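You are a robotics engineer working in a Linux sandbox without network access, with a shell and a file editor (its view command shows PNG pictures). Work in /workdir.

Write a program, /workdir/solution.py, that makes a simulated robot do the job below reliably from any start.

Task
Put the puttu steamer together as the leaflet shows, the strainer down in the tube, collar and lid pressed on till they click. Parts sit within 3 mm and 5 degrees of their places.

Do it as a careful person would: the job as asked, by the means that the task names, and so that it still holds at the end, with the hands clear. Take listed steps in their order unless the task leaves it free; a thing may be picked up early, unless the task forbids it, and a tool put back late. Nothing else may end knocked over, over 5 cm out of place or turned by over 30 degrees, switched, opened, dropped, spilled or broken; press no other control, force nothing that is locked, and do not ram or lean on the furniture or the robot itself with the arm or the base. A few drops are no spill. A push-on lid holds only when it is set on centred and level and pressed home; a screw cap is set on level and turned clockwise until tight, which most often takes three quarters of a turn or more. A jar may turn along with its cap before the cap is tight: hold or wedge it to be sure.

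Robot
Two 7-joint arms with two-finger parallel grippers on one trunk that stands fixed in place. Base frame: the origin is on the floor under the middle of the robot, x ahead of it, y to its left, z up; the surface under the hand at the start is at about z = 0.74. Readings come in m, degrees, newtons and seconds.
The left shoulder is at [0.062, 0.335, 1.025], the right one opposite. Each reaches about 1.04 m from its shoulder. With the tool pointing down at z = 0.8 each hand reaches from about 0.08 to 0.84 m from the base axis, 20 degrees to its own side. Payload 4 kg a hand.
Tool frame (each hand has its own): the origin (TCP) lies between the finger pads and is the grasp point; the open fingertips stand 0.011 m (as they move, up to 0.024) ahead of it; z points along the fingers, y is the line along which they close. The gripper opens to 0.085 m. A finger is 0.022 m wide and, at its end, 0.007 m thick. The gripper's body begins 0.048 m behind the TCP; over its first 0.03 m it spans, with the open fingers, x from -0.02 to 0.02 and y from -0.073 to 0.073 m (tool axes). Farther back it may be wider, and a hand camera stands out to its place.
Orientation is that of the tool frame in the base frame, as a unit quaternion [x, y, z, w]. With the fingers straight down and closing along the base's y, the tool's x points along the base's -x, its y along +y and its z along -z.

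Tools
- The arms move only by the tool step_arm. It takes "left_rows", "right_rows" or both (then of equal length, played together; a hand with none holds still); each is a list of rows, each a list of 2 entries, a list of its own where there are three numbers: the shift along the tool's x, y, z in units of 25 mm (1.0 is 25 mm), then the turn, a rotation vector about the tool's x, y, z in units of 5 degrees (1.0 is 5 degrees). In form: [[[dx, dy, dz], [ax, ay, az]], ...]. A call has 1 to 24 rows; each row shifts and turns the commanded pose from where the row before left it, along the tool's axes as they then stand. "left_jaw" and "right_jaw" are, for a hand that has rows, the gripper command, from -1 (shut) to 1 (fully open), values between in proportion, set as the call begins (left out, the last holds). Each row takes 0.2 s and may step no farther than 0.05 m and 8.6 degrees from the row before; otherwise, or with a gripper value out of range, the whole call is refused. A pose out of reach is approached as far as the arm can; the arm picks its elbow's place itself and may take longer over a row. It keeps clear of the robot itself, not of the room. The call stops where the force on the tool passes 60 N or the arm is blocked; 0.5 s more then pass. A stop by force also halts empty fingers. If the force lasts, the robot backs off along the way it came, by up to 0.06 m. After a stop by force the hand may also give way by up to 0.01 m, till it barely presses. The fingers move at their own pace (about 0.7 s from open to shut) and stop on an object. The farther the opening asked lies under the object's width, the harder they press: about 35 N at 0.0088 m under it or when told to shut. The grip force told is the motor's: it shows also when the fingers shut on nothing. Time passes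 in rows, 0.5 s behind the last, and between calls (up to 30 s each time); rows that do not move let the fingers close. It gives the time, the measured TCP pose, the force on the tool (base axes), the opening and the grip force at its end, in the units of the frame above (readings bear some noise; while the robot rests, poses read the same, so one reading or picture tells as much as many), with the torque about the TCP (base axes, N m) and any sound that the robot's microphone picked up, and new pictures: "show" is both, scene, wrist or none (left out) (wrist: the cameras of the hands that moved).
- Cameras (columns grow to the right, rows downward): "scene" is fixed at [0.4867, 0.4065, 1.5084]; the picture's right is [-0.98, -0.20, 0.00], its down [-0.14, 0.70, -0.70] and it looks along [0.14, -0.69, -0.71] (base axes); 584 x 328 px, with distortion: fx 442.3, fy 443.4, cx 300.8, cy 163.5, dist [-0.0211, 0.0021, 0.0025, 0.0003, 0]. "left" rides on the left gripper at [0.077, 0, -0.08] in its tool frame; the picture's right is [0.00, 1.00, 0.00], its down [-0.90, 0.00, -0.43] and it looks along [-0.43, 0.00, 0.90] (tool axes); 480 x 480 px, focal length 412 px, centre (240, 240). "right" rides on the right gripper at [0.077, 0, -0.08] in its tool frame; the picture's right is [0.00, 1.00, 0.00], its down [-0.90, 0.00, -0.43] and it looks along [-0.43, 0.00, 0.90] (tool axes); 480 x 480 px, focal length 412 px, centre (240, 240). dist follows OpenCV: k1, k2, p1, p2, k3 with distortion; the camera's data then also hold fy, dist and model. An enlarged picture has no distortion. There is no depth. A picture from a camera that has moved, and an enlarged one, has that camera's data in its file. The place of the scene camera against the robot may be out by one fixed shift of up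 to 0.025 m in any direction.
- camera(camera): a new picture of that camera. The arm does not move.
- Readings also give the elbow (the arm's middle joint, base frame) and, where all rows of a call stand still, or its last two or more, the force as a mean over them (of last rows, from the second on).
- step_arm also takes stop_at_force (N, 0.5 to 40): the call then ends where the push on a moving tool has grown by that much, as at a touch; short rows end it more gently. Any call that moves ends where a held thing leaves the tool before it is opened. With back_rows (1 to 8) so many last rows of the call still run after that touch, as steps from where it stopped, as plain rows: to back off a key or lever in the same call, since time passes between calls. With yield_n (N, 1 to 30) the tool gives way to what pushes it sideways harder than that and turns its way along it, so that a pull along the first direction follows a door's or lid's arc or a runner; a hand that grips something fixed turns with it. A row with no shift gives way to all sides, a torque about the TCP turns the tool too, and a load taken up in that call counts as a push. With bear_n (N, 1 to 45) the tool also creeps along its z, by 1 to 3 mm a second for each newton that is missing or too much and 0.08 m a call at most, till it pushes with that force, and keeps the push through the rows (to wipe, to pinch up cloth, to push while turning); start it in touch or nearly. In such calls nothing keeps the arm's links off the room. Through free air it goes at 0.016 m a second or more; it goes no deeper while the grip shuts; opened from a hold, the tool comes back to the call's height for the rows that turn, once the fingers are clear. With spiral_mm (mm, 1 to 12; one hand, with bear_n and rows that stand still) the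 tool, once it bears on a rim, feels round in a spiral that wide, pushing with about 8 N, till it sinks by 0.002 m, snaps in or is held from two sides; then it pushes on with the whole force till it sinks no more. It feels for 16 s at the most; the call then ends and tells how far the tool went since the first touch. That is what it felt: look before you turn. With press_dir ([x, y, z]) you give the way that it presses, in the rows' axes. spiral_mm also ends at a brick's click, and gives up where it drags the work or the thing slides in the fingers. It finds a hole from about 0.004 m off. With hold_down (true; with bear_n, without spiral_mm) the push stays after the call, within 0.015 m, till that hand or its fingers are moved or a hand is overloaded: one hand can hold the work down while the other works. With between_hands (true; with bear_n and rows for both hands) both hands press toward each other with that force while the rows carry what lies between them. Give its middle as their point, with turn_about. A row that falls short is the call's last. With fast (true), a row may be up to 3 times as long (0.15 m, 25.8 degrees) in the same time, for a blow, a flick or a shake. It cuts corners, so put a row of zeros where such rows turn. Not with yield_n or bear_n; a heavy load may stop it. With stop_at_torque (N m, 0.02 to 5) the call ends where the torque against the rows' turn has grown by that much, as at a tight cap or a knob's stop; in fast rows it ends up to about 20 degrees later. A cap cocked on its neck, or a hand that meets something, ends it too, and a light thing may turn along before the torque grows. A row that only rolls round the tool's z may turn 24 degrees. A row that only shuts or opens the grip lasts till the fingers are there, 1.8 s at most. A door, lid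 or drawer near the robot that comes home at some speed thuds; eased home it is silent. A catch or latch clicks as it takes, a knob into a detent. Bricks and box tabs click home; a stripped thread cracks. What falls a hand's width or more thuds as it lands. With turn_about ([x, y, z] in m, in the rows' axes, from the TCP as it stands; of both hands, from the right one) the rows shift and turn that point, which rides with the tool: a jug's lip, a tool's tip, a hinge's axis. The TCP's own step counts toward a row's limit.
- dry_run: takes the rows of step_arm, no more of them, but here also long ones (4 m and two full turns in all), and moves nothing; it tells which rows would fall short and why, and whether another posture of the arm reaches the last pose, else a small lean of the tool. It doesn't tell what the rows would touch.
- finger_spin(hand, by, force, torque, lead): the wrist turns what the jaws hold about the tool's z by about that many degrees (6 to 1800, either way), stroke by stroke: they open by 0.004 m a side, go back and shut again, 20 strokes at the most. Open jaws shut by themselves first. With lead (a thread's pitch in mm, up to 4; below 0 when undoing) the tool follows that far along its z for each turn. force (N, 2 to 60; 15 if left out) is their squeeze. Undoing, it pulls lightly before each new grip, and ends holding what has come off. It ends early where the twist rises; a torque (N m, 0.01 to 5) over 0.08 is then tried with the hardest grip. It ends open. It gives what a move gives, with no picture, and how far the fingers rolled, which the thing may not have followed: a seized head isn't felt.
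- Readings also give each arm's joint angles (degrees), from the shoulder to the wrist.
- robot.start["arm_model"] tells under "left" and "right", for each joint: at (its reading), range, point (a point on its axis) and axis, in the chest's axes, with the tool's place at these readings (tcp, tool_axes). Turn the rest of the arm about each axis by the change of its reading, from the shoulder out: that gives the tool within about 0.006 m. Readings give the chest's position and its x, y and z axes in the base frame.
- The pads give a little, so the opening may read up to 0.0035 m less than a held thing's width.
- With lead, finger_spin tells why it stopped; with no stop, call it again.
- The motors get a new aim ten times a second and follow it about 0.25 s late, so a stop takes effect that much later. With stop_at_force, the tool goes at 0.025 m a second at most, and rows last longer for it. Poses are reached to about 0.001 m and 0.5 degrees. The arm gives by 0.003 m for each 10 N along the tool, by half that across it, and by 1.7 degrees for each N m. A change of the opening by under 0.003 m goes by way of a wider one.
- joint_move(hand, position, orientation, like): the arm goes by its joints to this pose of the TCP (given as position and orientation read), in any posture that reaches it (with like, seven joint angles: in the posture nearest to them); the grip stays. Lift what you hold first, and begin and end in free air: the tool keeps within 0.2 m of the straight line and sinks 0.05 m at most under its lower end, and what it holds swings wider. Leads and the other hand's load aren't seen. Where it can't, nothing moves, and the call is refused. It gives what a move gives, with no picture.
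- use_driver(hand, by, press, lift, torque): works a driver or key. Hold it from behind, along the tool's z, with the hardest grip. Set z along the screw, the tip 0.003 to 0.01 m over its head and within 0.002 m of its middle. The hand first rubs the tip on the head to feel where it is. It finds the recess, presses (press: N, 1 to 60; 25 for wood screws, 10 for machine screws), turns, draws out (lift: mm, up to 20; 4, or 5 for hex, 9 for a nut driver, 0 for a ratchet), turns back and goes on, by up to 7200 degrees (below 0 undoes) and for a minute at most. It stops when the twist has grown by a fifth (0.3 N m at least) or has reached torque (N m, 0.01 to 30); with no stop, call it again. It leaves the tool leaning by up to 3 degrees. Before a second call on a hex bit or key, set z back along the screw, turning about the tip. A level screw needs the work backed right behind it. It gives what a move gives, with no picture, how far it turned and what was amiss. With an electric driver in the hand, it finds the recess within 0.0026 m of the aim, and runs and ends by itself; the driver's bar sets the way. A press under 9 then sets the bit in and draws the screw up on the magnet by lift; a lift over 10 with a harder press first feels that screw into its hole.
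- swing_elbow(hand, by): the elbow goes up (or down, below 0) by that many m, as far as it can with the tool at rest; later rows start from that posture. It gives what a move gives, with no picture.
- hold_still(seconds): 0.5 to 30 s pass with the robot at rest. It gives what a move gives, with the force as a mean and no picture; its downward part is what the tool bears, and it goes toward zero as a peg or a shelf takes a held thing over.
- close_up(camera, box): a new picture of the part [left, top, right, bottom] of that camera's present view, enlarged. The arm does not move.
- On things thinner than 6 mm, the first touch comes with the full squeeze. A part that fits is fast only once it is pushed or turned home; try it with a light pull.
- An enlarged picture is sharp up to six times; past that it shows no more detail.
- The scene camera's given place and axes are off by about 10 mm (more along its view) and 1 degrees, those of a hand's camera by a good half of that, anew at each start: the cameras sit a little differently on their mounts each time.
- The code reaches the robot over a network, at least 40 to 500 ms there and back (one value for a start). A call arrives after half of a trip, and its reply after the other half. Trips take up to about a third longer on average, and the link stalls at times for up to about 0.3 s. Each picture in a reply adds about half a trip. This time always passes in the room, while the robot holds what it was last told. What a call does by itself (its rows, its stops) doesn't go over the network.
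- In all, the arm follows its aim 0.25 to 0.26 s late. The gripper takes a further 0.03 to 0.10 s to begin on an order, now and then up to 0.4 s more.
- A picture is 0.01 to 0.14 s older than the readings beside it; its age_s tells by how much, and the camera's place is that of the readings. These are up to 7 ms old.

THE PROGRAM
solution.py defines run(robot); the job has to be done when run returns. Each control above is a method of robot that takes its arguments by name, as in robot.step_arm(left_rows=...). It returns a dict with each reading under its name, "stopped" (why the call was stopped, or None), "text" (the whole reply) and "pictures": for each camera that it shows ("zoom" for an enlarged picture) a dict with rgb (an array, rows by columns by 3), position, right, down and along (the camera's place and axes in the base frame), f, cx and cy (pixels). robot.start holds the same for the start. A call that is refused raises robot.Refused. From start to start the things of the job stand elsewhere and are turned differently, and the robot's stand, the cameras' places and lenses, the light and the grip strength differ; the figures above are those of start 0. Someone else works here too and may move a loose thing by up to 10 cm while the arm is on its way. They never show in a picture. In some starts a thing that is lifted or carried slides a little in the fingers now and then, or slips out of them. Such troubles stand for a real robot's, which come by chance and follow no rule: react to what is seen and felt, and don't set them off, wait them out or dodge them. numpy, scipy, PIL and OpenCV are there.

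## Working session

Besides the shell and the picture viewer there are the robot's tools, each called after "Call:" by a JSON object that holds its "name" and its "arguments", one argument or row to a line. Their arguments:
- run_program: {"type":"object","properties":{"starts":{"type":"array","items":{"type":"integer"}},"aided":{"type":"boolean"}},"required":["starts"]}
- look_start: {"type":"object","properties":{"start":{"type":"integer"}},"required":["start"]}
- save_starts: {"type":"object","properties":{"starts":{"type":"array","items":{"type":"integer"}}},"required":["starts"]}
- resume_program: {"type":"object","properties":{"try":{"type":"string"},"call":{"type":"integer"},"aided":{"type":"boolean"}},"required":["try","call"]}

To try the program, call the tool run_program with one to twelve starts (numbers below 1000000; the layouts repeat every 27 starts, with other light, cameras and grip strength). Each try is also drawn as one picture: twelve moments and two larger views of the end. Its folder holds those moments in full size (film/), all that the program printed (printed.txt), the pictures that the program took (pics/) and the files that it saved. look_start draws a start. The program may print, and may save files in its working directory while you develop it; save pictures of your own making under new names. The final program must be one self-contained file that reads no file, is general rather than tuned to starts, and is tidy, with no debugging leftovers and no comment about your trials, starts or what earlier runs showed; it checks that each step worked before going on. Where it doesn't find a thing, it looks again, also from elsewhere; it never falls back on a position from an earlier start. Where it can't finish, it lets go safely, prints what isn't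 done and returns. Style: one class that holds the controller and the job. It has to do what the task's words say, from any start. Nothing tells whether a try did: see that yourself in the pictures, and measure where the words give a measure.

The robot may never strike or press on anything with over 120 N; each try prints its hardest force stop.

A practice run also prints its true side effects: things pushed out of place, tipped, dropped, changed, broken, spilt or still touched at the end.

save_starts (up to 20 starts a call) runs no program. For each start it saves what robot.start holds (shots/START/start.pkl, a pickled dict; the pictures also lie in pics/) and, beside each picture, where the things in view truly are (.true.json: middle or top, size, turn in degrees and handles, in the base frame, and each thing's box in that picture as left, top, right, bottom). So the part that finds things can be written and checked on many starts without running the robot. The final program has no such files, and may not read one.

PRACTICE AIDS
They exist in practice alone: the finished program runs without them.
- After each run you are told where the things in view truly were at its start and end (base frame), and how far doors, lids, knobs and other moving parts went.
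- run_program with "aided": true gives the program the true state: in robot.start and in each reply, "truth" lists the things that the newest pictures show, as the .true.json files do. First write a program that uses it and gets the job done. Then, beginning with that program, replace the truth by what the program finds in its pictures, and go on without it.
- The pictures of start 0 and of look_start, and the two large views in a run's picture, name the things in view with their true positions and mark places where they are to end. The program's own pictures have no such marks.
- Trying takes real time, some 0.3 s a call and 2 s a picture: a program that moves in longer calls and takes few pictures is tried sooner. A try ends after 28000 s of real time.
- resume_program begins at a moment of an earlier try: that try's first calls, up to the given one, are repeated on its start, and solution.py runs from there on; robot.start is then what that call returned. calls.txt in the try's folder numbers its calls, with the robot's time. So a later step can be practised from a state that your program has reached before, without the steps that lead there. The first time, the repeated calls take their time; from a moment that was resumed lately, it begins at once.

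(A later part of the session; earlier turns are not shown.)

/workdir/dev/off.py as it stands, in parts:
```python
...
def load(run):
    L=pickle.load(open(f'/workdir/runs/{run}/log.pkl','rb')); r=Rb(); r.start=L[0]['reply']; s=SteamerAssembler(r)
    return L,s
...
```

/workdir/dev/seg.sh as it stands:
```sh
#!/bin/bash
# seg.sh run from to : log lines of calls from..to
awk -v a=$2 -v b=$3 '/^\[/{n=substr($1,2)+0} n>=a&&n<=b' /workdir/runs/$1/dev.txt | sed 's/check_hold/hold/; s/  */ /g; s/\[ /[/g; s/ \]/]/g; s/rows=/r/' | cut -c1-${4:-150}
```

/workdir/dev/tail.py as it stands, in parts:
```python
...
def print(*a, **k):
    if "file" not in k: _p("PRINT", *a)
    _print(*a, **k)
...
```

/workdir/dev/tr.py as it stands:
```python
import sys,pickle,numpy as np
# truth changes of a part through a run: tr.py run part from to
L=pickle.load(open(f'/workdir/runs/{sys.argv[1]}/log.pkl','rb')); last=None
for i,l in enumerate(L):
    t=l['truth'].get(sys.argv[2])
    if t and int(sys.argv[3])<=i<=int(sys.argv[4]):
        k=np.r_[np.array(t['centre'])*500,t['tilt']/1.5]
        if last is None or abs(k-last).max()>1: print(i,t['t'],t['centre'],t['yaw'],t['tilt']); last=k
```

Call:
{"name": "run_program", "arguments": {
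  "starts": [56,57,58,59,60,61,62,63,64,65,66,67],
  "aided": true
}}

```text
start 56: the program ran to its end; ended at 222 s after 71 calls; force stops 0; side effects: none; picture: runs/026_start56/film.png
truly, at the start (base frame, m): round-bellied steamer pot middle [0.635, -0.259, 0.795], turned -89.0 degrees; steamer tube middle [0.623, -0.058, 0.817], turned 82.0 degrees; long-stemmed strainer middle [0.528, -0.081, 0.801], turned 125.0 degrees; red rubber collar middle [0.484, -0.433, 0.752], turned -57.0 degrees; black-knobbed steamer lid middle [0.704, -0.414, 0.759], turned 37.0 degrees; brass ball stem middle [0.624, 0.018, 0.779], turned 90.0 degrees; flat brass ring middle [0.604, 0.108, 0.747], turned -90.0 degrees
truly, at the end (base frame, m): round-bellied steamer pot middle [0.635, -0.259, 0.795], turned -89.0 degrees; steamer tube middle [0.595, -0.24, 0.922], turned 93.0 degrees; long-stemmed strainer middle [0.595, -0.24, 0.927], turned 135.0 degrees; red rubber collar middle [0.596, -0.24, 0.85], turned 5.0 degrees; black-knobbed steamer lid middle [0.595, -0.24, 1.005], turned 47.0 degrees; pointed brass finial middle [0.579, 0.293, 0.772], turned 90.0 degrees; tall vase stem middle [0.644, 0.198, 0.785], turned 90.0 degrees; brass lamp foot middle [0.704, 0.323, 0.778], turned 90.0 degrees; flat brass ring middle [0.604, 0.108, 0.747], turned -90.0 degrees

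start 57: the program ran to its end; ended at 239 s after 68 calls; force stops 0; side effects: none; picture: runs/026_start57/film.png
truly, at the start (base frame, m): round-bellied steamer pot middle [0.683, -0.287, 0.795], turned -87.0 degrees; steamer tube middle [0.763, -0.127, 0.817], turned -113.0 degrees; long-stemmed strainer middle [0.5, -0.179, 0.801], turned 60.0 degrees; red rubber collar middle [0.458, -0.392, 0.752], turned -7.0 degrees; black-knobbed steamer lid middle [0.612, -0.443, 0.759], turned 174.0 degrees; flat brass ring middle [0.604, 0.058, 0.747], turned -90.0 degrees; brass ball stem middle [0.624, -0.032, 0.779], turned 90.0 degrees
truly, at the end (base frame, m): round-bellied steamer pot middle [0.683, -0.287, 0.795], turned -87.0 degrees; steamer tube middle [0.643, -0.269, 0.922], turned -108.0 degrees; long-stemmed strainer middle [0.643, -0.269, 0.927], turned 67.0 degrees; red rubber collar middle [0.643, -0.27, 0.85], turned 0.0 degrees; black-knobbed steamer lid middle [0.643, -0.269, 1.005], turned -179.0 degrees; pointed brass finial middle [0.579, 0.243, 0.772], turned 90.0 degrees; brass lamp foot middle [0.704, 0.273, 0.778], turned 90.0 degrees; tall vase stem middle [0.644, 0.148, 0.785], turned 90.0 degrees

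start 58: the program ran to its end; ended at 226 s after 71 calls; force stops 0; side effects: none; picture: runs/026_start58/film.png
truly, at the start (base frame, m): round-bellied steamer pot middle [0.681, -0.19, 0.795], turned -94.0 degrees; steamer tube middle [0.758, -0.037, 0.817], turned -3.0 degrees; long-stemmed strainer middle [0.671, -0.02, 0.801], turned -148.0 degrees; red rubber collar middle [0.477, -0.288, 0.752], turned 53.0 degrees; black-knobbed steamer lid middle [0.724, -0.37, 0.759], turned -15.0 degrees; brass ball stem middle [0.674, 0.068, 0.779], turned 90.0 degrees; flat brass ring middle [0.654, 0.158, 0.747], turned -90.0 degrees
truly, at the end (base frame, m): round-bellied steamer pot middle [0.681, -0.191, 0.795], turned -94.0 degrees; steamer tube middle [0.643, -0.168, 0.922], turned -2.0 degrees; long-stemmed strainer middle [0.643, -0.167, 0.927], turned -132.0 degrees; red rubber collar middle [0.643, -0.169, 0.85], turned 70.0 degrees; black-knobbed steamer lid middle [0.643, -0.168, 1.005], turned 4.0 degrees; flat brass ring middle [0.654, 0.158, 0.747], turned -90.0 degrees

start 59: the program ran to its end; ended at 261 s after 80 calls; force stops 0; side effects: none; picture: runs/026_start59/film.png
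truly, at the start (base frame, m): round-bellied steamer pot middle [0.639, -0.168, 0.795], turned -92.0 degrees; steamer tube middle [0.748, -0.022, 0.817], turned 179.0 degrees; long-stemmed strainer middle [0.421, -0.067, 0.801], turned 99.0 degrees; red rubber collar middle [0.395, -0.331, 0.752], turned 29.0 degrees; black-knobbed steamer lid middle [0.661, -0.374, 0.759], turned 160.0 degrees; brass ball stem middle [0.574, 0.068, 0.779], turned 90.0 degrees; flat brass ring middle [0.554, 0.158, 0.747], turned -90.0 degrees
truly, at the end (base frame, m): round-bellied steamer pot middle [0.639, -0.168, 0.795], turned -93.0 degrees; steamer tube middle [0.601, -0.147, 0.922], turned -174.0 degrees; long-stemmed strainer middle [0.6, -0.146, 0.927], turned 119.0 degrees; red rubber collar middle [0.601, -0.147, 0.85], turned -28.0 degrees; black-knobbed steamer lid middle [0.601, -0.147, 1.005], turned 176.0 degrees; pointed brass finial middle [0.529, 0.343, 0.772], turned 90.0 degrees; tall vase stem middle [0.594, 0.248, 0.785], turned 90.0 degrees; brass lamp foot middle [0.654, 0.373, 0.778], turned 90.0 degrees; flat brass ring middle [0.554, 0.158, 0.747], turned -90.0 degrees; cotton wick middle [0.699, 0.22, 0.761], turned 90.0 degrees; cotton wick middle [0.699, 0.172, 0.761], turned 137.0 degrees; brass ball stem middle [0.574, 0.068, 0.779], turned 90.0 degrees; cotton wick middle [0.749, 0.22, 0.761], turned -82.0 degrees

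start 60: the program ran to its end; ended at 272 s after 78 calls; force stops 0; side effects: none; picture: runs/026_start60/film.png
truly, at the start (base frame, m): round-bellied steamer pot middle [0.635, -0.254, 0.795], turned -90.0 degrees; steamer tube middle [0.407, -0.35, 0.817], turned -149.0 degrees; long-stemmed strainer middle [0.711, -0.114, 0.801], turned -164.0 degrees; red rubber collar middle [0.533, -0.443, 0.752], turned 135.0 degrees; black-knobbed steamer lid middle [0.688, -0.44, 0.759], turned 132.0 degrees; brass ball stem middle [0.574, 0.018, 0.779], turned 90.0 degrees; flat brass ring middle [0.554, 0.108, 0.747], turned -90.0 degrees
truly, at the end (base frame, m): round-bellied steamer pot middle [0.635, -0.254, 0.795], turned -91.0 degrees; steamer tube middle [0.596, -0.234, 0.922], turned -139.0 degrees; long-stemmed strainer middle [0.595, -0.234, 0.927], turned -154.0 degrees; red rubber collar middle [0.596, -0.234, 0.85], turned 112.0 degrees; black-knobbed steamer lid middle [0.596, -0.234, 1.005], turned 142.0 degrees; pointed brass finial middle [0.529, 0.293, 0.772], turned 90.0 degrees; tall vase stem middle [0.594, 0.198, 0.785], turned 90.0 degrees; brass lamp foot middle [0.654, 0.323, 0.778], turned 90.0 degrees; flat brass ring middle [0.554, 0.108, 0.747], turned -90.0 degrees; cotton wick middle [0.699, 0.17, 0.761], turned 90.0 degrees

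start 61: the program ran to its end; ended at 373 s after 119 calls; force stops 0; side effects: none; picture: runs/026_start61/film.png
truly, at the start (base frame, m): round-bellied steamer pot middle [0.68, -0.244, 0.795], turned -100.0 degrees; steamer tube middle [0.717, -0.072, 0.817], turned 164.0 degrees; long-stemmed strainer middle [0.474, -0.123, 0.801], turned -18.0 degrees; red rubber collar middle [0.444, -0.319, 0.752], turned -170.0 degrees; black-knobbed steamer lid middle [0.663, -0.461, 0.759], turned 18.0 degrees; brass ball stem middle [0.624, 0.018, 0.779], turned 90.0 degrees; flat brass ring middle [0.604, 0.108, 0.747], turned -90.0 degrees
truly, at the end (base frame, m): round-bellied steamer pot middle [0.679, -0.244, 0.795], turned -100.0 degrees; steamer tube middle [0.644, -0.218, 0.922], turned -180.0 degrees; long-stemmed strainer middle [0.643, -0.219, 0.927], turned -12.0 degrees; red rubber collar middle [0.644, -0.219, 0.85], turned -158.0 degrees; black-knobbed steamer lid middle [0.644, -0.218, 1.005], turned 30.0 degrees; pointed brass finial middle [0.579, 0.293, 0.772], turned 90.0 degrees; tall vase stem middle [0.644, 0.198, 0.785], turned 90.0 degrees; brass lamp foot middle [0.704, 0.323, 0.778], turned 90.0 degrees; flat brass ring middle [0.604, 0.108, 0.747], turned -90.0 degrees
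the strainer slipped out of the fingers
the lid slipped out of the fingers
the lid slipped out of the fingers

start 62: the program ran to its end; ended at 350 s after 111 calls; force stops 0; side effects: none; picture: runs/026_start62/film.png
truly, at the start (base frame, m): round-bellied steamer pot middle [0.656, -0.316, 0.795], turned -88.0 degrees; steamer tube middle [0.681, -0.135, 0.817], turned -143.0 degrees; long-stemmed strainer middle [0.588, -0.118, 0.801], turned 76.0 degrees; red rubber collar middle [0.491, -0.11, 0.752], turned 76.0 degrees; black-knobbed steamer lid middle [0.806, -0.479, 0.759], turned -74.0 degrees; brass ball stem middle [0.624, -0.032, 0.779], turned 90.0 degrees; flat brass ring middle [0.604, 0.058, 0.747], turned -90.0 degrees; tall vase stem middle [0.644, 0.148, 0.785], turned 90.0 degrees; pointed brass finial middle [0.579, 0.243, 0.772], turned 90.0 degrees; cotton wick middle [0.749, 0.024, 0.761], turned -176.0 degrees; cotton wick middle [0.749, 0.072, 0.761], turned 137.0 degrees; cotton wick middle [0.749, -0.024, 0.761], turned -129.0 degrees; cotton wick middle [0.749, 0.12, 0.761], turned 90.0 degrees; steel wick tray middle [0.774, 0.048, 0.744], turned -90.0 degrees; cotton wick middle [0.799, 0.024, 0.761], turned 12.0 degrees; cotton wick middle [0.799, 0.072, 0.761], turned -35.0 degrees
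truly, at the end (base frame, m): round-bellied steamer pot middle [0.656, -0.316, 0.795], turned -88.0 degrees; steamer tube middle [0.615, -0.298, 0.922], turned -143.0 degrees; long-stemmed strainer middle [0.615, -0.298, 0.927], turned 81.0 degrees; red rubber collar middle [0.616, -0.298, 0.85], turned 50.0 degrees; black-knobbed steamer lid middle [0.615, -0.298, 1.005], turned -96.0 degrees; pointed brass finial middle [0.579, 0.243, 0.772], turned 90.0 degrees; brass bell collar middle [0.594, 0.403, 0.75], turned -90.0 degrees; brass lamp foot middle [0.704, 0.273, 0.778], turned 90.0 degrees; three-cup oil dish middle [0.607, 0.558, 0.754], turned -90.0 degrees; tall vase stem middle [0.644, 0.148, 0.785], turned 90.0 degrees; five-cup oil dish middle [0.753, 0.468, 0.754], turned -90.0 degrees
the tube slipped out of the fingers
the lid slipped out of the fingers

start 63: the program ran to its end; ended at 257 s after 78 calls; force stops 0; side effects: none; picture: runs/026_start63/film.png
truly, at the start (base frame, m): round-bellied steamer pot middle [0.639, -0.202, 0.795], turned -89.0 degrees; steamer tube middle [0.611, -0.043, 0.817], turned -154.0 degrees; long-stemmed strainer middle [0.466, -0.096, 0.801], turned 38.0 degrees; red rubber collar middle [0.343, -0.263, 0.752], turned 78.0 degrees; black-knobbed steamer lid middle [0.573, -0.375, 0.759], turned -152.0 degrees; brass ball stem middle [0.574, 0.068, 0.779], turned 90.0 degrees; flat brass ring middle [0.554, 0.158, 0.747], turned -90.0 degrees; tall vase stem middle [0.594, 0.248, 0.785], turned 90.0 degrees; cotton wick middle [0.699, 0.076, 0.761], turned -129.0 degrees
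truly, at the end (base frame, m): round-bellied steamer pot middle [0.638, -0.202, 0.795], turned -88.0 degrees; steamer tube middle [0.598, -0.185, 0.922], turned -137.0 degrees; long-stemmed strainer middle [0.599, -0.185, 0.927], turned 54.0 degrees; red rubber collar middle [0.598, -0.184, 0.85], turned 132.0 degrees; black-knobbed steamer lid middle [0.598, -0.185, 1.005], turned -136.0 degrees; pointed brass finial middle [0.529, 0.343, 0.772], turned 90.0 degrees; tall vase stem middle [0.594, 0.248, 0.785], turned 90.0 degrees; brass bell collar middle [0.544, 0.503, 0.75], turned -90.0 degrees; brass lamp foot middle [0.654, 0.373, 0.778], turned 90.0 degrees; flat brass ring middle [0.554, 0.158, 0.747], turned -90.0 degrees; cotton wick middle [0.699, 0.22, 0.761], turned 90.0 degrees; cotton wick middle [0.699, 0.172, 0.761], turned 137.0 degrees; brass ball stem middle [0.574, 0.068, 0.779], turned 90.0 degrees; cotton wick middle [0.749, 0.22, 0.761], turned -82.0 degrees

start 64: the program ran to its end; ended at 362 s after 99 calls; force stops 0; side effects: none; picture: runs/026_start64/film.png
truly, at the start (base frame, m): round-bellied steamer pot middle [0.625, -0.197, 0.795], turned -92.0 degrees; steamer tube middle [0.66, -0.037, 0.817], turned 129.0 degrees; long-stemmed strainer middle [0.335, -0.125, 0.801], turned -20.0 degrees; red rubber collar middle [0.516, -0.393, 0.752], turned 132.0 degrees; black-knobbed steamer lid middle [0.432, -0.259, 0.759], turned 20.0 degrees; brass ball stem middle [0.574, 0.068, 0.779], turned 90.0 degrees; flat brass ring middle [0.554, 0.158, 0.747], turned -90.0 degrees
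truly, at the end (base frame, m): round-bellied steamer pot middle [0.624, -0.197, 0.795], turned -92.0 degrees; steamer tube middle [0.585, -0.176, 0.922], turned 144.0 degrees; long-stemmed strainer middle [0.585, -0.175, 0.927], turned 62.0 degrees; red rubber collar middle [0.585, -0.177, 0.85], turned 146.0 degrees; black-knobbed steamer lid middle [0.585, -0.176, 1.005], turned 40.0 degrees; tall vase stem middle [0.594, 0.248, 0.785], turned 90.0 degrees; brass lamp foot middle [0.654, 0.373, 0.778], turned 90.0 degrees; flat brass ring middle [0.554, 0.158, 0.747], turned -90.0 degrees; cotton wick middle [0.699, 0.22, 0.761], turned 90.0 degrees; cotton wick middle [0.699, 0.172, 0.761], turned 137.0 degrees; brass ball stem middle [0.574, 0.068, 0.779], turned 90.0 degrees; cotton wick middle [0.749, 0.22, 0.761], turned -82.0 degrees
the strainer slipped out of the fingers

start 65: the program ran to its end; ended at 611 s after 153 calls; force stops 0; side effects: puttu strainer is still touched; picture: runs/026_start65/film.png
truly, at the start (base frame, m): round-bellied steamer pot middle [0.598, -0.194, 0.795], turned -86.0 degrees; steamer tube middle [0.407, -0.004, 0.817], turned 144.0 degrees; long-stemmed strainer middle [0.584, -0.024, 0.801], turned -85.0 degrees; red rubber collar middle [0.4, -0.37, 0.752], turned 12.0 degrees; black-knobbed steamer lid middle [0.623, -0.377, 0.759], turned 100.0 degrees; brass ball stem middle [0.574, 0.068, 0.779], turned 90.0 degrees; flat brass ring middle [0.554, 0.158, 0.747], turned -90.0 degrees; tall vase stem middle [0.594, 0.248, 0.785], turned 90.0 degrees; cotton wick middle [0.699, 0.076, 0.761], turned -129.0 degrees; cotton wick middle [0.699, 0.124, 0.761], turned -176.0 degrees
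truly, at the end (base frame, m): round-bellied steamer pot middle [0.598, -0.194, 0.795], turned -86.0 degrees; steamer tube middle [0.557, -0.178, 0.922], turned 164.0 degrees; long-stemmed strainer middle [0.203, -0.321, 0.756], turned -71.0 degrees; red rubber collar middle [0.557, -0.178, 0.85], turned 119.0 degrees; black-knobbed steamer lid middle [0.623, -0.377, 0.759], turned 100.0 degrees; pointed brass finial middle [0.529, 0.343, 0.772], turned 90.0 degrees; tall vase stem middle [0.594, 0.248, 0.785], turned 90.0 degrees; brass lamp foot middle [0.654, 0.373, 0.778], turned 90.0 degrees; flat brass ring middle [0.554, 0.158, 0.747], turned -90.0 degrees; cotton wick middle [0.699, 0.22, 0.761], turned 90.0 degrees; cotton wick middle [0.699, 0.172, 0.761], turned 137.0 degrees; brass ball stem middle [0.574, 0.068, 0.779], turned 90.0 degrees; cotton wick middle [0.749, 0.22, 0.761], turned -82.0 degrees
the strainer slipped out of the fingers
the strainer was not found
the strainer was not found
the strainer was not found
the strainer was not found
the strainer was not found
the strainer was not found
the strainer was not found
the strainer was not found
the strainer was not found
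giving up on the strainer
not done: strainer, lid

start 66: the program ran to its end; ended at 244 s after 70 calls; force stops 0; side effects: none; picture: runs/026_start66/film.png
truly, at the start (base frame, m): round-bellied steamer pot middle [0.623, -0.2, 0.795], turned -86.0 degrees; steamer tube middle [0.691, -0.056, 0.817], turned 89.0 degrees; long-stemmed strainer middle [0.561, -0.026, 0.801], turned -54.0 degrees; red rubber collar middle [0.369, -0.269, 0.752], turned -126.0 degrees; black-knobbed steamer lid middle [0.4, -0.125, 0.759], turned 139.0 degrees; brass ball stem middle [0.574, 0.068, 0.779], turned 90.0 degrees; flat brass ring middle [0.554, 0.158, 0.747], turned -90.0 degrees; tall vase stem middle [0.594, 0.248, 0.785], turned 90.0 degrees; cotton wick middle [0.699, 0.076, 0.761], turned -129.0 degrees; cotton wick middle [0.699, 0.124, 0.761], turned -176.0 degrees; cotton wick middle [0.699, 0.172, 0.761], turned 137.0 degrees; cotton wick middle [0.699, 0.22, 0.761], turned 90.0 degrees; steel wick tray middle [0.724, 0.148, 0.744], turned -90.0 degrees; cotton wick middle [0.749, 0.076, 0.761], turned 59.0 degrees; cotton wick middle [0.749, 0.124, 0.761], turned 12.0 degrees; cotton wick middle [0.749, 0.172, 0.761], turned -35.0 degrees
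truly, at the end (base frame, m): round-bellied steamer pot middle [0.623, -0.2, 0.795], turned -86.0 degrees; steamer tube middle [0.582, -0.184, 0.922], turned 105.0 degrees; long-stemmed strainer middle [0.583, -0.183, 0.927], turned -37.0 degrees; red rubber collar middle [0.583, -0.184, 0.85], turned -20.0 degrees; black-knobbed steamer lid middle [0.582, -0.184, 1.005], turned 154.0 degrees; tall vase stem middle [0.594, 0.248, 0.785], turned 90.0 degrees; brass lamp foot middle [0.654, 0.373, 0.778], turned 90.0 degrees; flat brass ring middle [0.554, 0.158, 0.747], turned -90.0 degrees; cotton wick middle [0.699, 0.22, 0.761], turned 90.0 degrees; cotton wick middle [0.699, 0.172, 0.761], turned 137.0 degrees; brass ball stem middle [0.574, 0.068, 0.779], turned 90.0 degrees; cotton wick middle [0.749, 0.22, 0.761], turned -82.0 degrees

start 67: the program ran to its end; ended at 256 s after 70 calls; force stops 0; side effects: none; picture: runs/026_start67/film.png
truly, at the start (base frame, m): round-bellied steamer pot middle [0.592, -0.164, 0.795], turned -180.0 degrees; steamer tube middle [0.407, -0.08, 0.817], turned -86.0 degrees; long-stemmed strainer middle [0.529, 0.004, 0.801], turned 1.0 degrees; red rubber collar middle [0.406, -0.307, 0.752], turned 47.0 degrees; black-knobbed steamer lid middle [0.621, -0.348, 0.759], turned 84.0 degrees; brass ball stem middle [0.574, 0.068, 0.779], turned 90.0 degrees; flat brass ring middle [0.554, 0.158, 0.747], turned -90.0 degrees
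truly, at the end (base frame, m): round-bellied steamer pot middle [0.592, -0.164, 0.795], turned -180.0 degrees; steamer tube middle [0.61, -0.124, 0.922], turned -65.0 degrees; long-stemmed strainer middle [0.61, -0.124, 0.927], turned 22.0 degrees; red rubber collar middle [0.611, -0.124, 0.85], turned 33.0 degrees; black-knobbed steamer lid middle [0.61, -0.124, 1.005], turned 105.0 degrees; pointed brass finial middle [0.529, 0.343, 0.772], turned 90.0 degrees; tall vase stem middle [0.594, 0.248, 0.785], turned 90.0 degrees; brass lamp foot middle [0.654, 0.373, 0.778], turned 90.0 degrees; flat brass ring middle [0.554, 0.158, 0.747], turned -90.0 degrees; cotton wick middle [0.699, 0.22, 0.761], turned 90.0 degrees; cotton wick middle [0.699, 0.172, 0.761], turned 137.0 degrees; brass ball stem middle [0.574, 0.068, 0.779], turned 90.0 degrees; cotton wick middle [0.749, 0.22, 0.761], turned -82.0 degrees
```

```bash
cd /workdir; python3 dev/sum.py 026 | cut -c1-600
```

```text
56 OK  |COL0/10 15:loc-col-None |COL0/10 16:loc-col-63.6 |COL-75/35 25:snap in0.1 |TUB0/10 in-0.3 |STR0/10 in-0.2 |LID0/10 63:snap in-1.4 press4
57 OK  |COL0/10 22:snap in0.2 |TUB0/10 push in0.1 |STR0/10 in-0.4 |LID0/10 60:snap in-1.1 press4
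58 OK  |COL0/10 24:snap in-0.1 |TUB15/15 in-0.1 |STR0/10 in-1.2 |LID0/10 63:snap, pop in-0.2 64:snap press4
59 OK  |COL75/10 in5.0 29:snap press20 |TUB15/15 push in-0.0 |STR0/10 in-0.6 |LID0/10 71:pop 72:snap, snap in-0.9 press4
60 OK  |COL0/10 15:loc-col-None |COL0/10 16:loc-col-71.0 |COL30/10 in5.9 31:snap press20 |TUB0/10 in0.0 |STR0/10 in-0.9 |LID0/10 69:pop 70:snap, snap in-0.7 press4
61 OK  |COL0/10 22:snap in0.4 |TUB0/10 in-0.2 |STR0/10 40:!the strainer slipped out of the fingers 41:unseen 52:comb(t0.0) |STR0/10 in-0.5 |LID-15/15 72:thud 72:!the lid slipped out of the fingers 73:unseen 84:comb(t0.0) |LID0/10 89:!the lid slipped out of the fingers 90:unseen 101:comb(t0.0) |LID0/10 110:pop 111:snap, snap in0.1 press4
62 OK  |COL30/10 in1.9 28:snap press20 |TUB0/10 37:!the tube slipped out of the fingers 38:unseen 49:comb(t0.0) |TUB0/10 in-0.5 |STR0/10 in-0.7 |LID0/10 81:thud 81:!the lid slipped out of the fingers 82:unseen 93:comb(t0.0) |LID30/10 103:snap in2.5 press4
63 OK  |COL-120/10 15:loc-col-None |COL-120/10 16:loc-col-86.0 |COL-45/10 in9.5 30:snap in-0.0 |TUB0/10 in-0.2 |STR0/10 in-0.1 |LID0/10 67:pop 68:snap, snap in-0.2 press4
64 OK  |COL0/10 15:loc-col-85.7 |COL0/10 25:snap in-0.1 |TUB0/10 in-0.0 |STR0/10 46:thud 46:!the strainer slipped out of the fingers 47:unseen 58:comb(t99.0) lift-86/60 land0/-35t4 |STR0/10 in-0.2 |LID0/10 88:pop 89:snap, snap in-0.6 press4
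65 BAD |COL-90/10 23:snap in0.1 |TUB0/10 in-0.4 |STR0/10 42:thud 42:!the strainer slipped out of the fingers 43:unseen 54:!the strainer was not found 55:unseen 66:!the strainer was not found 67:unseen 78:!the strainer was not found 79:unseen 90:!the strainer was not found 91:unseen 102:!the strainer was not found 103:unseen 114:!the strainer was not found 115:unseen 126:!the strainer was not found 127:unseen 138:!the strainer was not found 139:unseen 150:!the strainer was not found 150:!giving up on the strainer 153:!not done: strainer, lid
66 OK  |COL-90/10 23:snap in0.0 |TUB0/10 push in-0.3 |STR0/10 49:pop in-0.3 |LID0/10 61:pop 62:snap, snap in0.8 press4
67 OK  |COL-75/10 15:loc-col-None |COL-60/10 16:loc-col-63.2 |COL30/15 25:snap in-0.3 |TUB0/10 in-0.7 |STR0/10 in0.8 |LID0/10 61:pop 62:snap, snap in-0.6 press4
```

```bash
cd /workdir; dev/seg.sh 026_start65 38 44 170; python3 dev/tr.py 026_start65 strainer 38 153; grep -E "travel" runs/026_start65/dev.txt | sed -n 8,22p | cut -c1-100
```

```text
[38] t=137.8 r4 p=[581. -23.8 899.6] F=[-0.3 0.1 -0.1] w=45.6 
 locate strainer off 0.1 foot [583.6 -24.8 740.] tilt 0.0 | err [-0.4 -0.8 -0.] tt 0 
[39] t=140.6 r9 saf=4 p=[581.8 -25.1 875.4] F=[-0.2 -0.7 -1.] w=45.6 
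 locate strainer off 0.1 foot [583.6 -24.8 740.] tilt 0.0 | err [-0.4 -0.8 -0.] tt 0 
[40] t=142.7 r3 jaw=-1.0 p=[581.8 -25.2 875.2] F=[0.3 -0.3 0.1] w=14.0 
[41] t=144.4 r6 p=[580.6 -25.1 925.4] F=[-0.2 0.5 -0.5] w=14.0 
 hold [-21.2 -0.9 132.6] foot [582.4 -24.9 790.] tilt 0.1 | err [-0.7 -0. 0.] tt 0 m [93 47] sh [100 50] 
 route [580 -26 1059] [537 -112 1194] [493 -199 1194] [493 -199 1194] 
[42] t=148.3 r15 p=[494.7 -199.7 1191.1] F=[0.6 -0.6 0.] w=0.1 STOP stopped in row 15 (right hand): the held thing left the tool; the commanded pose is now the measured o
PRINT the strainer slipped out of the fingers
 route [495 -200 1190] [524 -190 1190] [554 -180 1190] [554 -180 1060] 
[43] t=151.2 r9 jaw=0.06 p=[554.3 -182.2 1059.9] F=[-1. 0.5 -0.2] w=45.2 
 travel q=[46. 25. 47. 80. -22. 74. 18.] elbow y -0.2022 
 locate tube off 0.4 foot [556.8 -178.7 844.5] tilt 0.0 | err [-0.2 -0.7 -0.] tt 0 
 inspect strainer None clicks 0 m [14 0] sh [100 100] 
 route [554 -183 1100] [527 -216 1100] [500 -250 1100] [500 -250 1100] 
[44] t=153.7 r7 p=[500.2 -249.1 1101.9] F=[0.8 0.7 -0.1] w=45.2 
38 137.8 [0.584, -0.024, 0.801] -85.0 0
41 144.4 [0.583, -0.025, 0.851] -85.0 0
42 148.3 [0.204, -0.321, 0.756] -71.0 99
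     travel q=[ 37.  17.  26.  84. -28.  60.  46.] elbow y -0.2576 
     travel q=[ 48.  33.  59.  74. -10.  66. -41.] elbow y -0.1578 
     travel q=[ 70.  26.  67.  80. -19.  89. -85.] elbow y -0.1494 
     travel q=[ 66.  -1.  64.  98.   4.  75. -23.] elbow y -0.3334 
     travel q=[ 76.  16.  46.  83.  -9.  71. -11.] elbow y -0.2138 
     travel q=[ 54.  38.  37.  66. -29.  48.  13.] elbow y -0.1247 
     travel q=[ 50.  31.  50.  72. -22.  56.  -4.] elbow y -0.1645 
     travel q=[ 60.  16.  71.  93.  -7.  58. -20.] elbow y -0.2293 
     travel q=[ 48.  26.  49.  79. -22.  74.  18.] elbow y -0.1961 
     travel q=[44.  8. 42. 92. -4. 67. -2.] elbow y -0.2926 
     travel q=[ 38.  17.  27.  84. -28.  60.  46.] elbow y -0.2521 
     travel q=[ 47.  33.  58.  74. -10.  65. -42.] elbow y -0.1591 
     travel q=[ 70.  27.  68.  80. -20.  89. -84.] elbow y -0.1495 
     travel q=[ 65.  -1.  62.  97.   4.  76. -24.] elbow y -0.337 
     travel q=[ 76.  17.  46.  83.  -9.  71. -11.] elbow y -0.2108 
```

View /workdir/runs/026_start65/film.png

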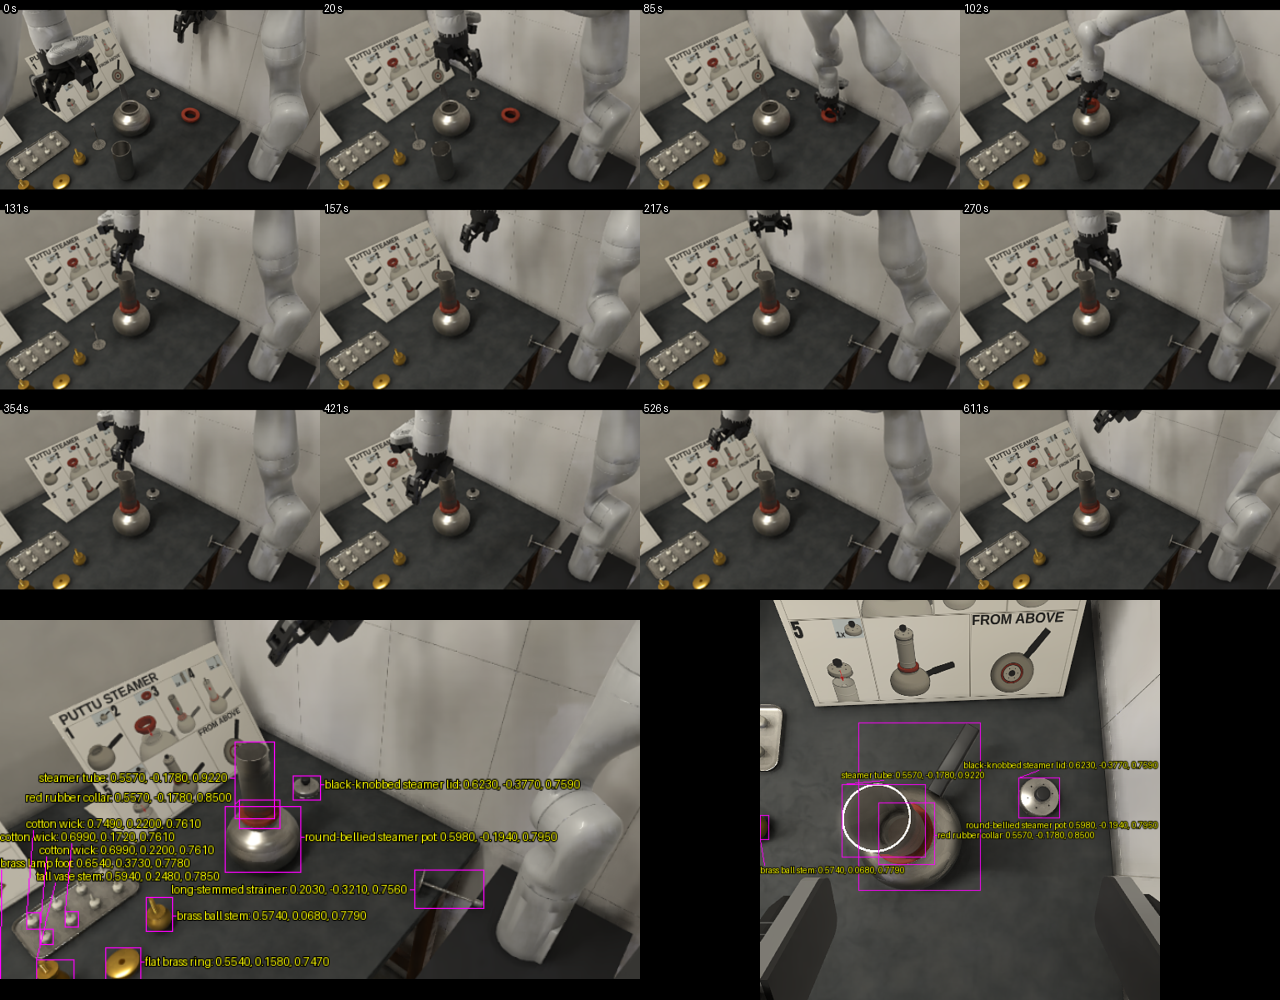

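```bash
cd /workdir/dev; cat > t39.py <<'E'
import glob,re,pickle,numpy as np
for d in sorted(sum([glob.glob(f'/workdir/runs/{a}_start*') for a in ('014','015','016','017','022','023','024','025','026')],[])):
    try: T=open(d+'/dev.txt').read().split('\n')
    except FileNotFoundError: continue
    if not any('slipped' in l for l in T) or any('DROP' in l for l in T): continue
    L=pickle.load(open(d+'/log.pkl','rb')); n=0
    for l in T:
        m=re.match(r'\[(\d+)\]',l)
        if m: n=int(m.group(1))
        if l.startswith('PRINT') and 'slipped' in l:
            name=l.split()[2]; r=L[n]['reply']; p=np.array(r['right_position'])
            after=[x['truth'][name] for x in L[n:n+14] if name in x['truth'] and x['truth'][name]['t']>=r['t']]
            pot=L[n]['truth']['pot']; a=np.radians(pot['yaw']); c=np.array(pot['centre'][:2])-np.array([[np.cos(a),-np.sin(a)],[np.sin(a),np.cos(a)]])@(.018,.0385)
            rows=len(L[n]['args'].get('right_rows',[])); st=re.findall(r'row (\d+)',r['stopped'] or '')
            if after:
                e=after[-1]; o=f"moved {np.hypot(*(np.array(e['centre'][:2])-p[:2]))*100:3.0f}cm tilt {e['tilt']} at {e['centre']}"
            else: o='unseen'
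            print(d.split('/')[-1],f"{name:8s} row {st}/{rows} hand z {p[2]:.2f} from pot {np.hypot(*(p[:2]-c))*100:3.0f}cm",o)
E
python3 t39.py
```

```text
014_start9 lid      row []/6 hand z 0.84 from pot  19cm moved   0cm tilt 0 at [0.573, -0.375, 0.759]
015_start11 tube     row ['6']/6 hand z 0.94 from pot  23cm moved  22cm tilt 0 at [0.497, -0.202, 0.998]
015_start11 strainer row ['6']/6 hand z 0.93 from pot  15cm moved  11cm tilt 99 at [0.644, 0.057, 0.756]
015_start23 lid      row ['7']/20 hand z 1.06 from pot  26cm moved  26cm tilt 0 at [0.557, -0.163, 1.006]
015_start9 lid      row ['8']/16 hand z 1.09 from pot  19cm moved   8cm tilt 133 at [0.536, -0.449, 0.76]
022_start32 lid      row []/6 hand z 0.84 from pot  23cm moved   1cm tilt 0 at [0.649, -0.372, 0.759]
022_start34 strainer row ['6']/6 hand z 0.93 from pot  20cm moved  10cm tilt 99 at [0.538, -0.047, 0.756]
022_start34 strainer row ['6']/6 hand z 0.92 from pot  37cm moved   9cm tilt 99 at [0.408, -0.036, 0.756]
022_start38 lid      row ['16']/16 hand z 1.11 from pot   6cm moved  24cm tilt 133 at [0.529, 0.04, 0.02]
023_start33 collar   row ['7']/13 hand z 0.94 from pot  17cm moved   4cm tilt 0 at [0.535, -0.439, 0.752]
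024_start44 strainer row ['6']/6 hand z 0.93 from pot  19cm moved   0cm tilt 0 at [0.395, -0.095, 0.801]
024_start44 lid      row ['7']/16 hand z 1.04 from pot  19cm moved   5cm tilt 0 at [0.611, -0.303, 0.759]
024_start44 lid      row ['6']/6 hand z 0.84 from pot  14cm moved   2cm tilt 0 at [0.605, -0.292, 0.759]
024_start45 tube     row ['9']/15 hand z 1.07 from pot  10cm moved   9cm tilt 0 at [0.699, -0.179, 0.817]
024_start47 tube     row ['6']/6 hand z 0.94 from pot  17cm moved   0cm tilt 0 at [0.67, -0.002, 0.817]
024_start47 tube     row ['6']/6 hand z 0.94 from pot  17cm moved   0cm tilt 0 at [0.671, 0.0, 0.817]
024_start49 tube     row ['6']/6 hand z 0.94 from pot  22cm moved   0cm tilt 0 at [0.582, -0.023, 0.817]
025_start48 strainer row ['6']/6 hand z 0.92 from pot  22cm moved   0cm tilt 0 at [0.477, -0.022, 0.801]
025_start51 tube     row ['6']/6 hand z 0.94 from pot  15cm moved   0cm tilt 0 at [0.668, -0.014, 0.817]
025_start51 lid      row ['6']/6 hand z 0.84 from pot  25cm moved   1cm tilt 0 at [0.575, -0.38, 0.759]
026_start61 strainer row ['6']/6 hand z 0.92 from pot  20cm moved   0cm tilt 0 at [0.474, -0.119, 0.801]
026_start61 lid      row ['8']/16 hand z 1.01 from pot  17cm moved   4cm tilt 0 at [0.653, -0.419, 0.759]
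026_start61 lid      row []/6 hand z 0.84 from pot  20cm moved   2cm tilt 0 at [0.631, -0.419, 0.759]
026_start62 tube     row ['6']/6 hand z 0.94 from pot  17cm moved   0cm tilt 0 at [0.679, -0.134, 0.817]
026_start62 lid      row ['9']/16 hand z 1.06 from pot  14cm moved   8cm tilt 0 at [0.75, -0.462, 0.759]
026_start64 strainer row ['14']/16 hand z 1.19 from pot   8cm moved  21cm tilt 99 at [0.39, -0.02, 0.756]
026_start65 strainer row ['15']/15 hand z 1.19 from pot   7cm moved  31cm tilt 99 at [0.204, -0.321, 0.756]
```

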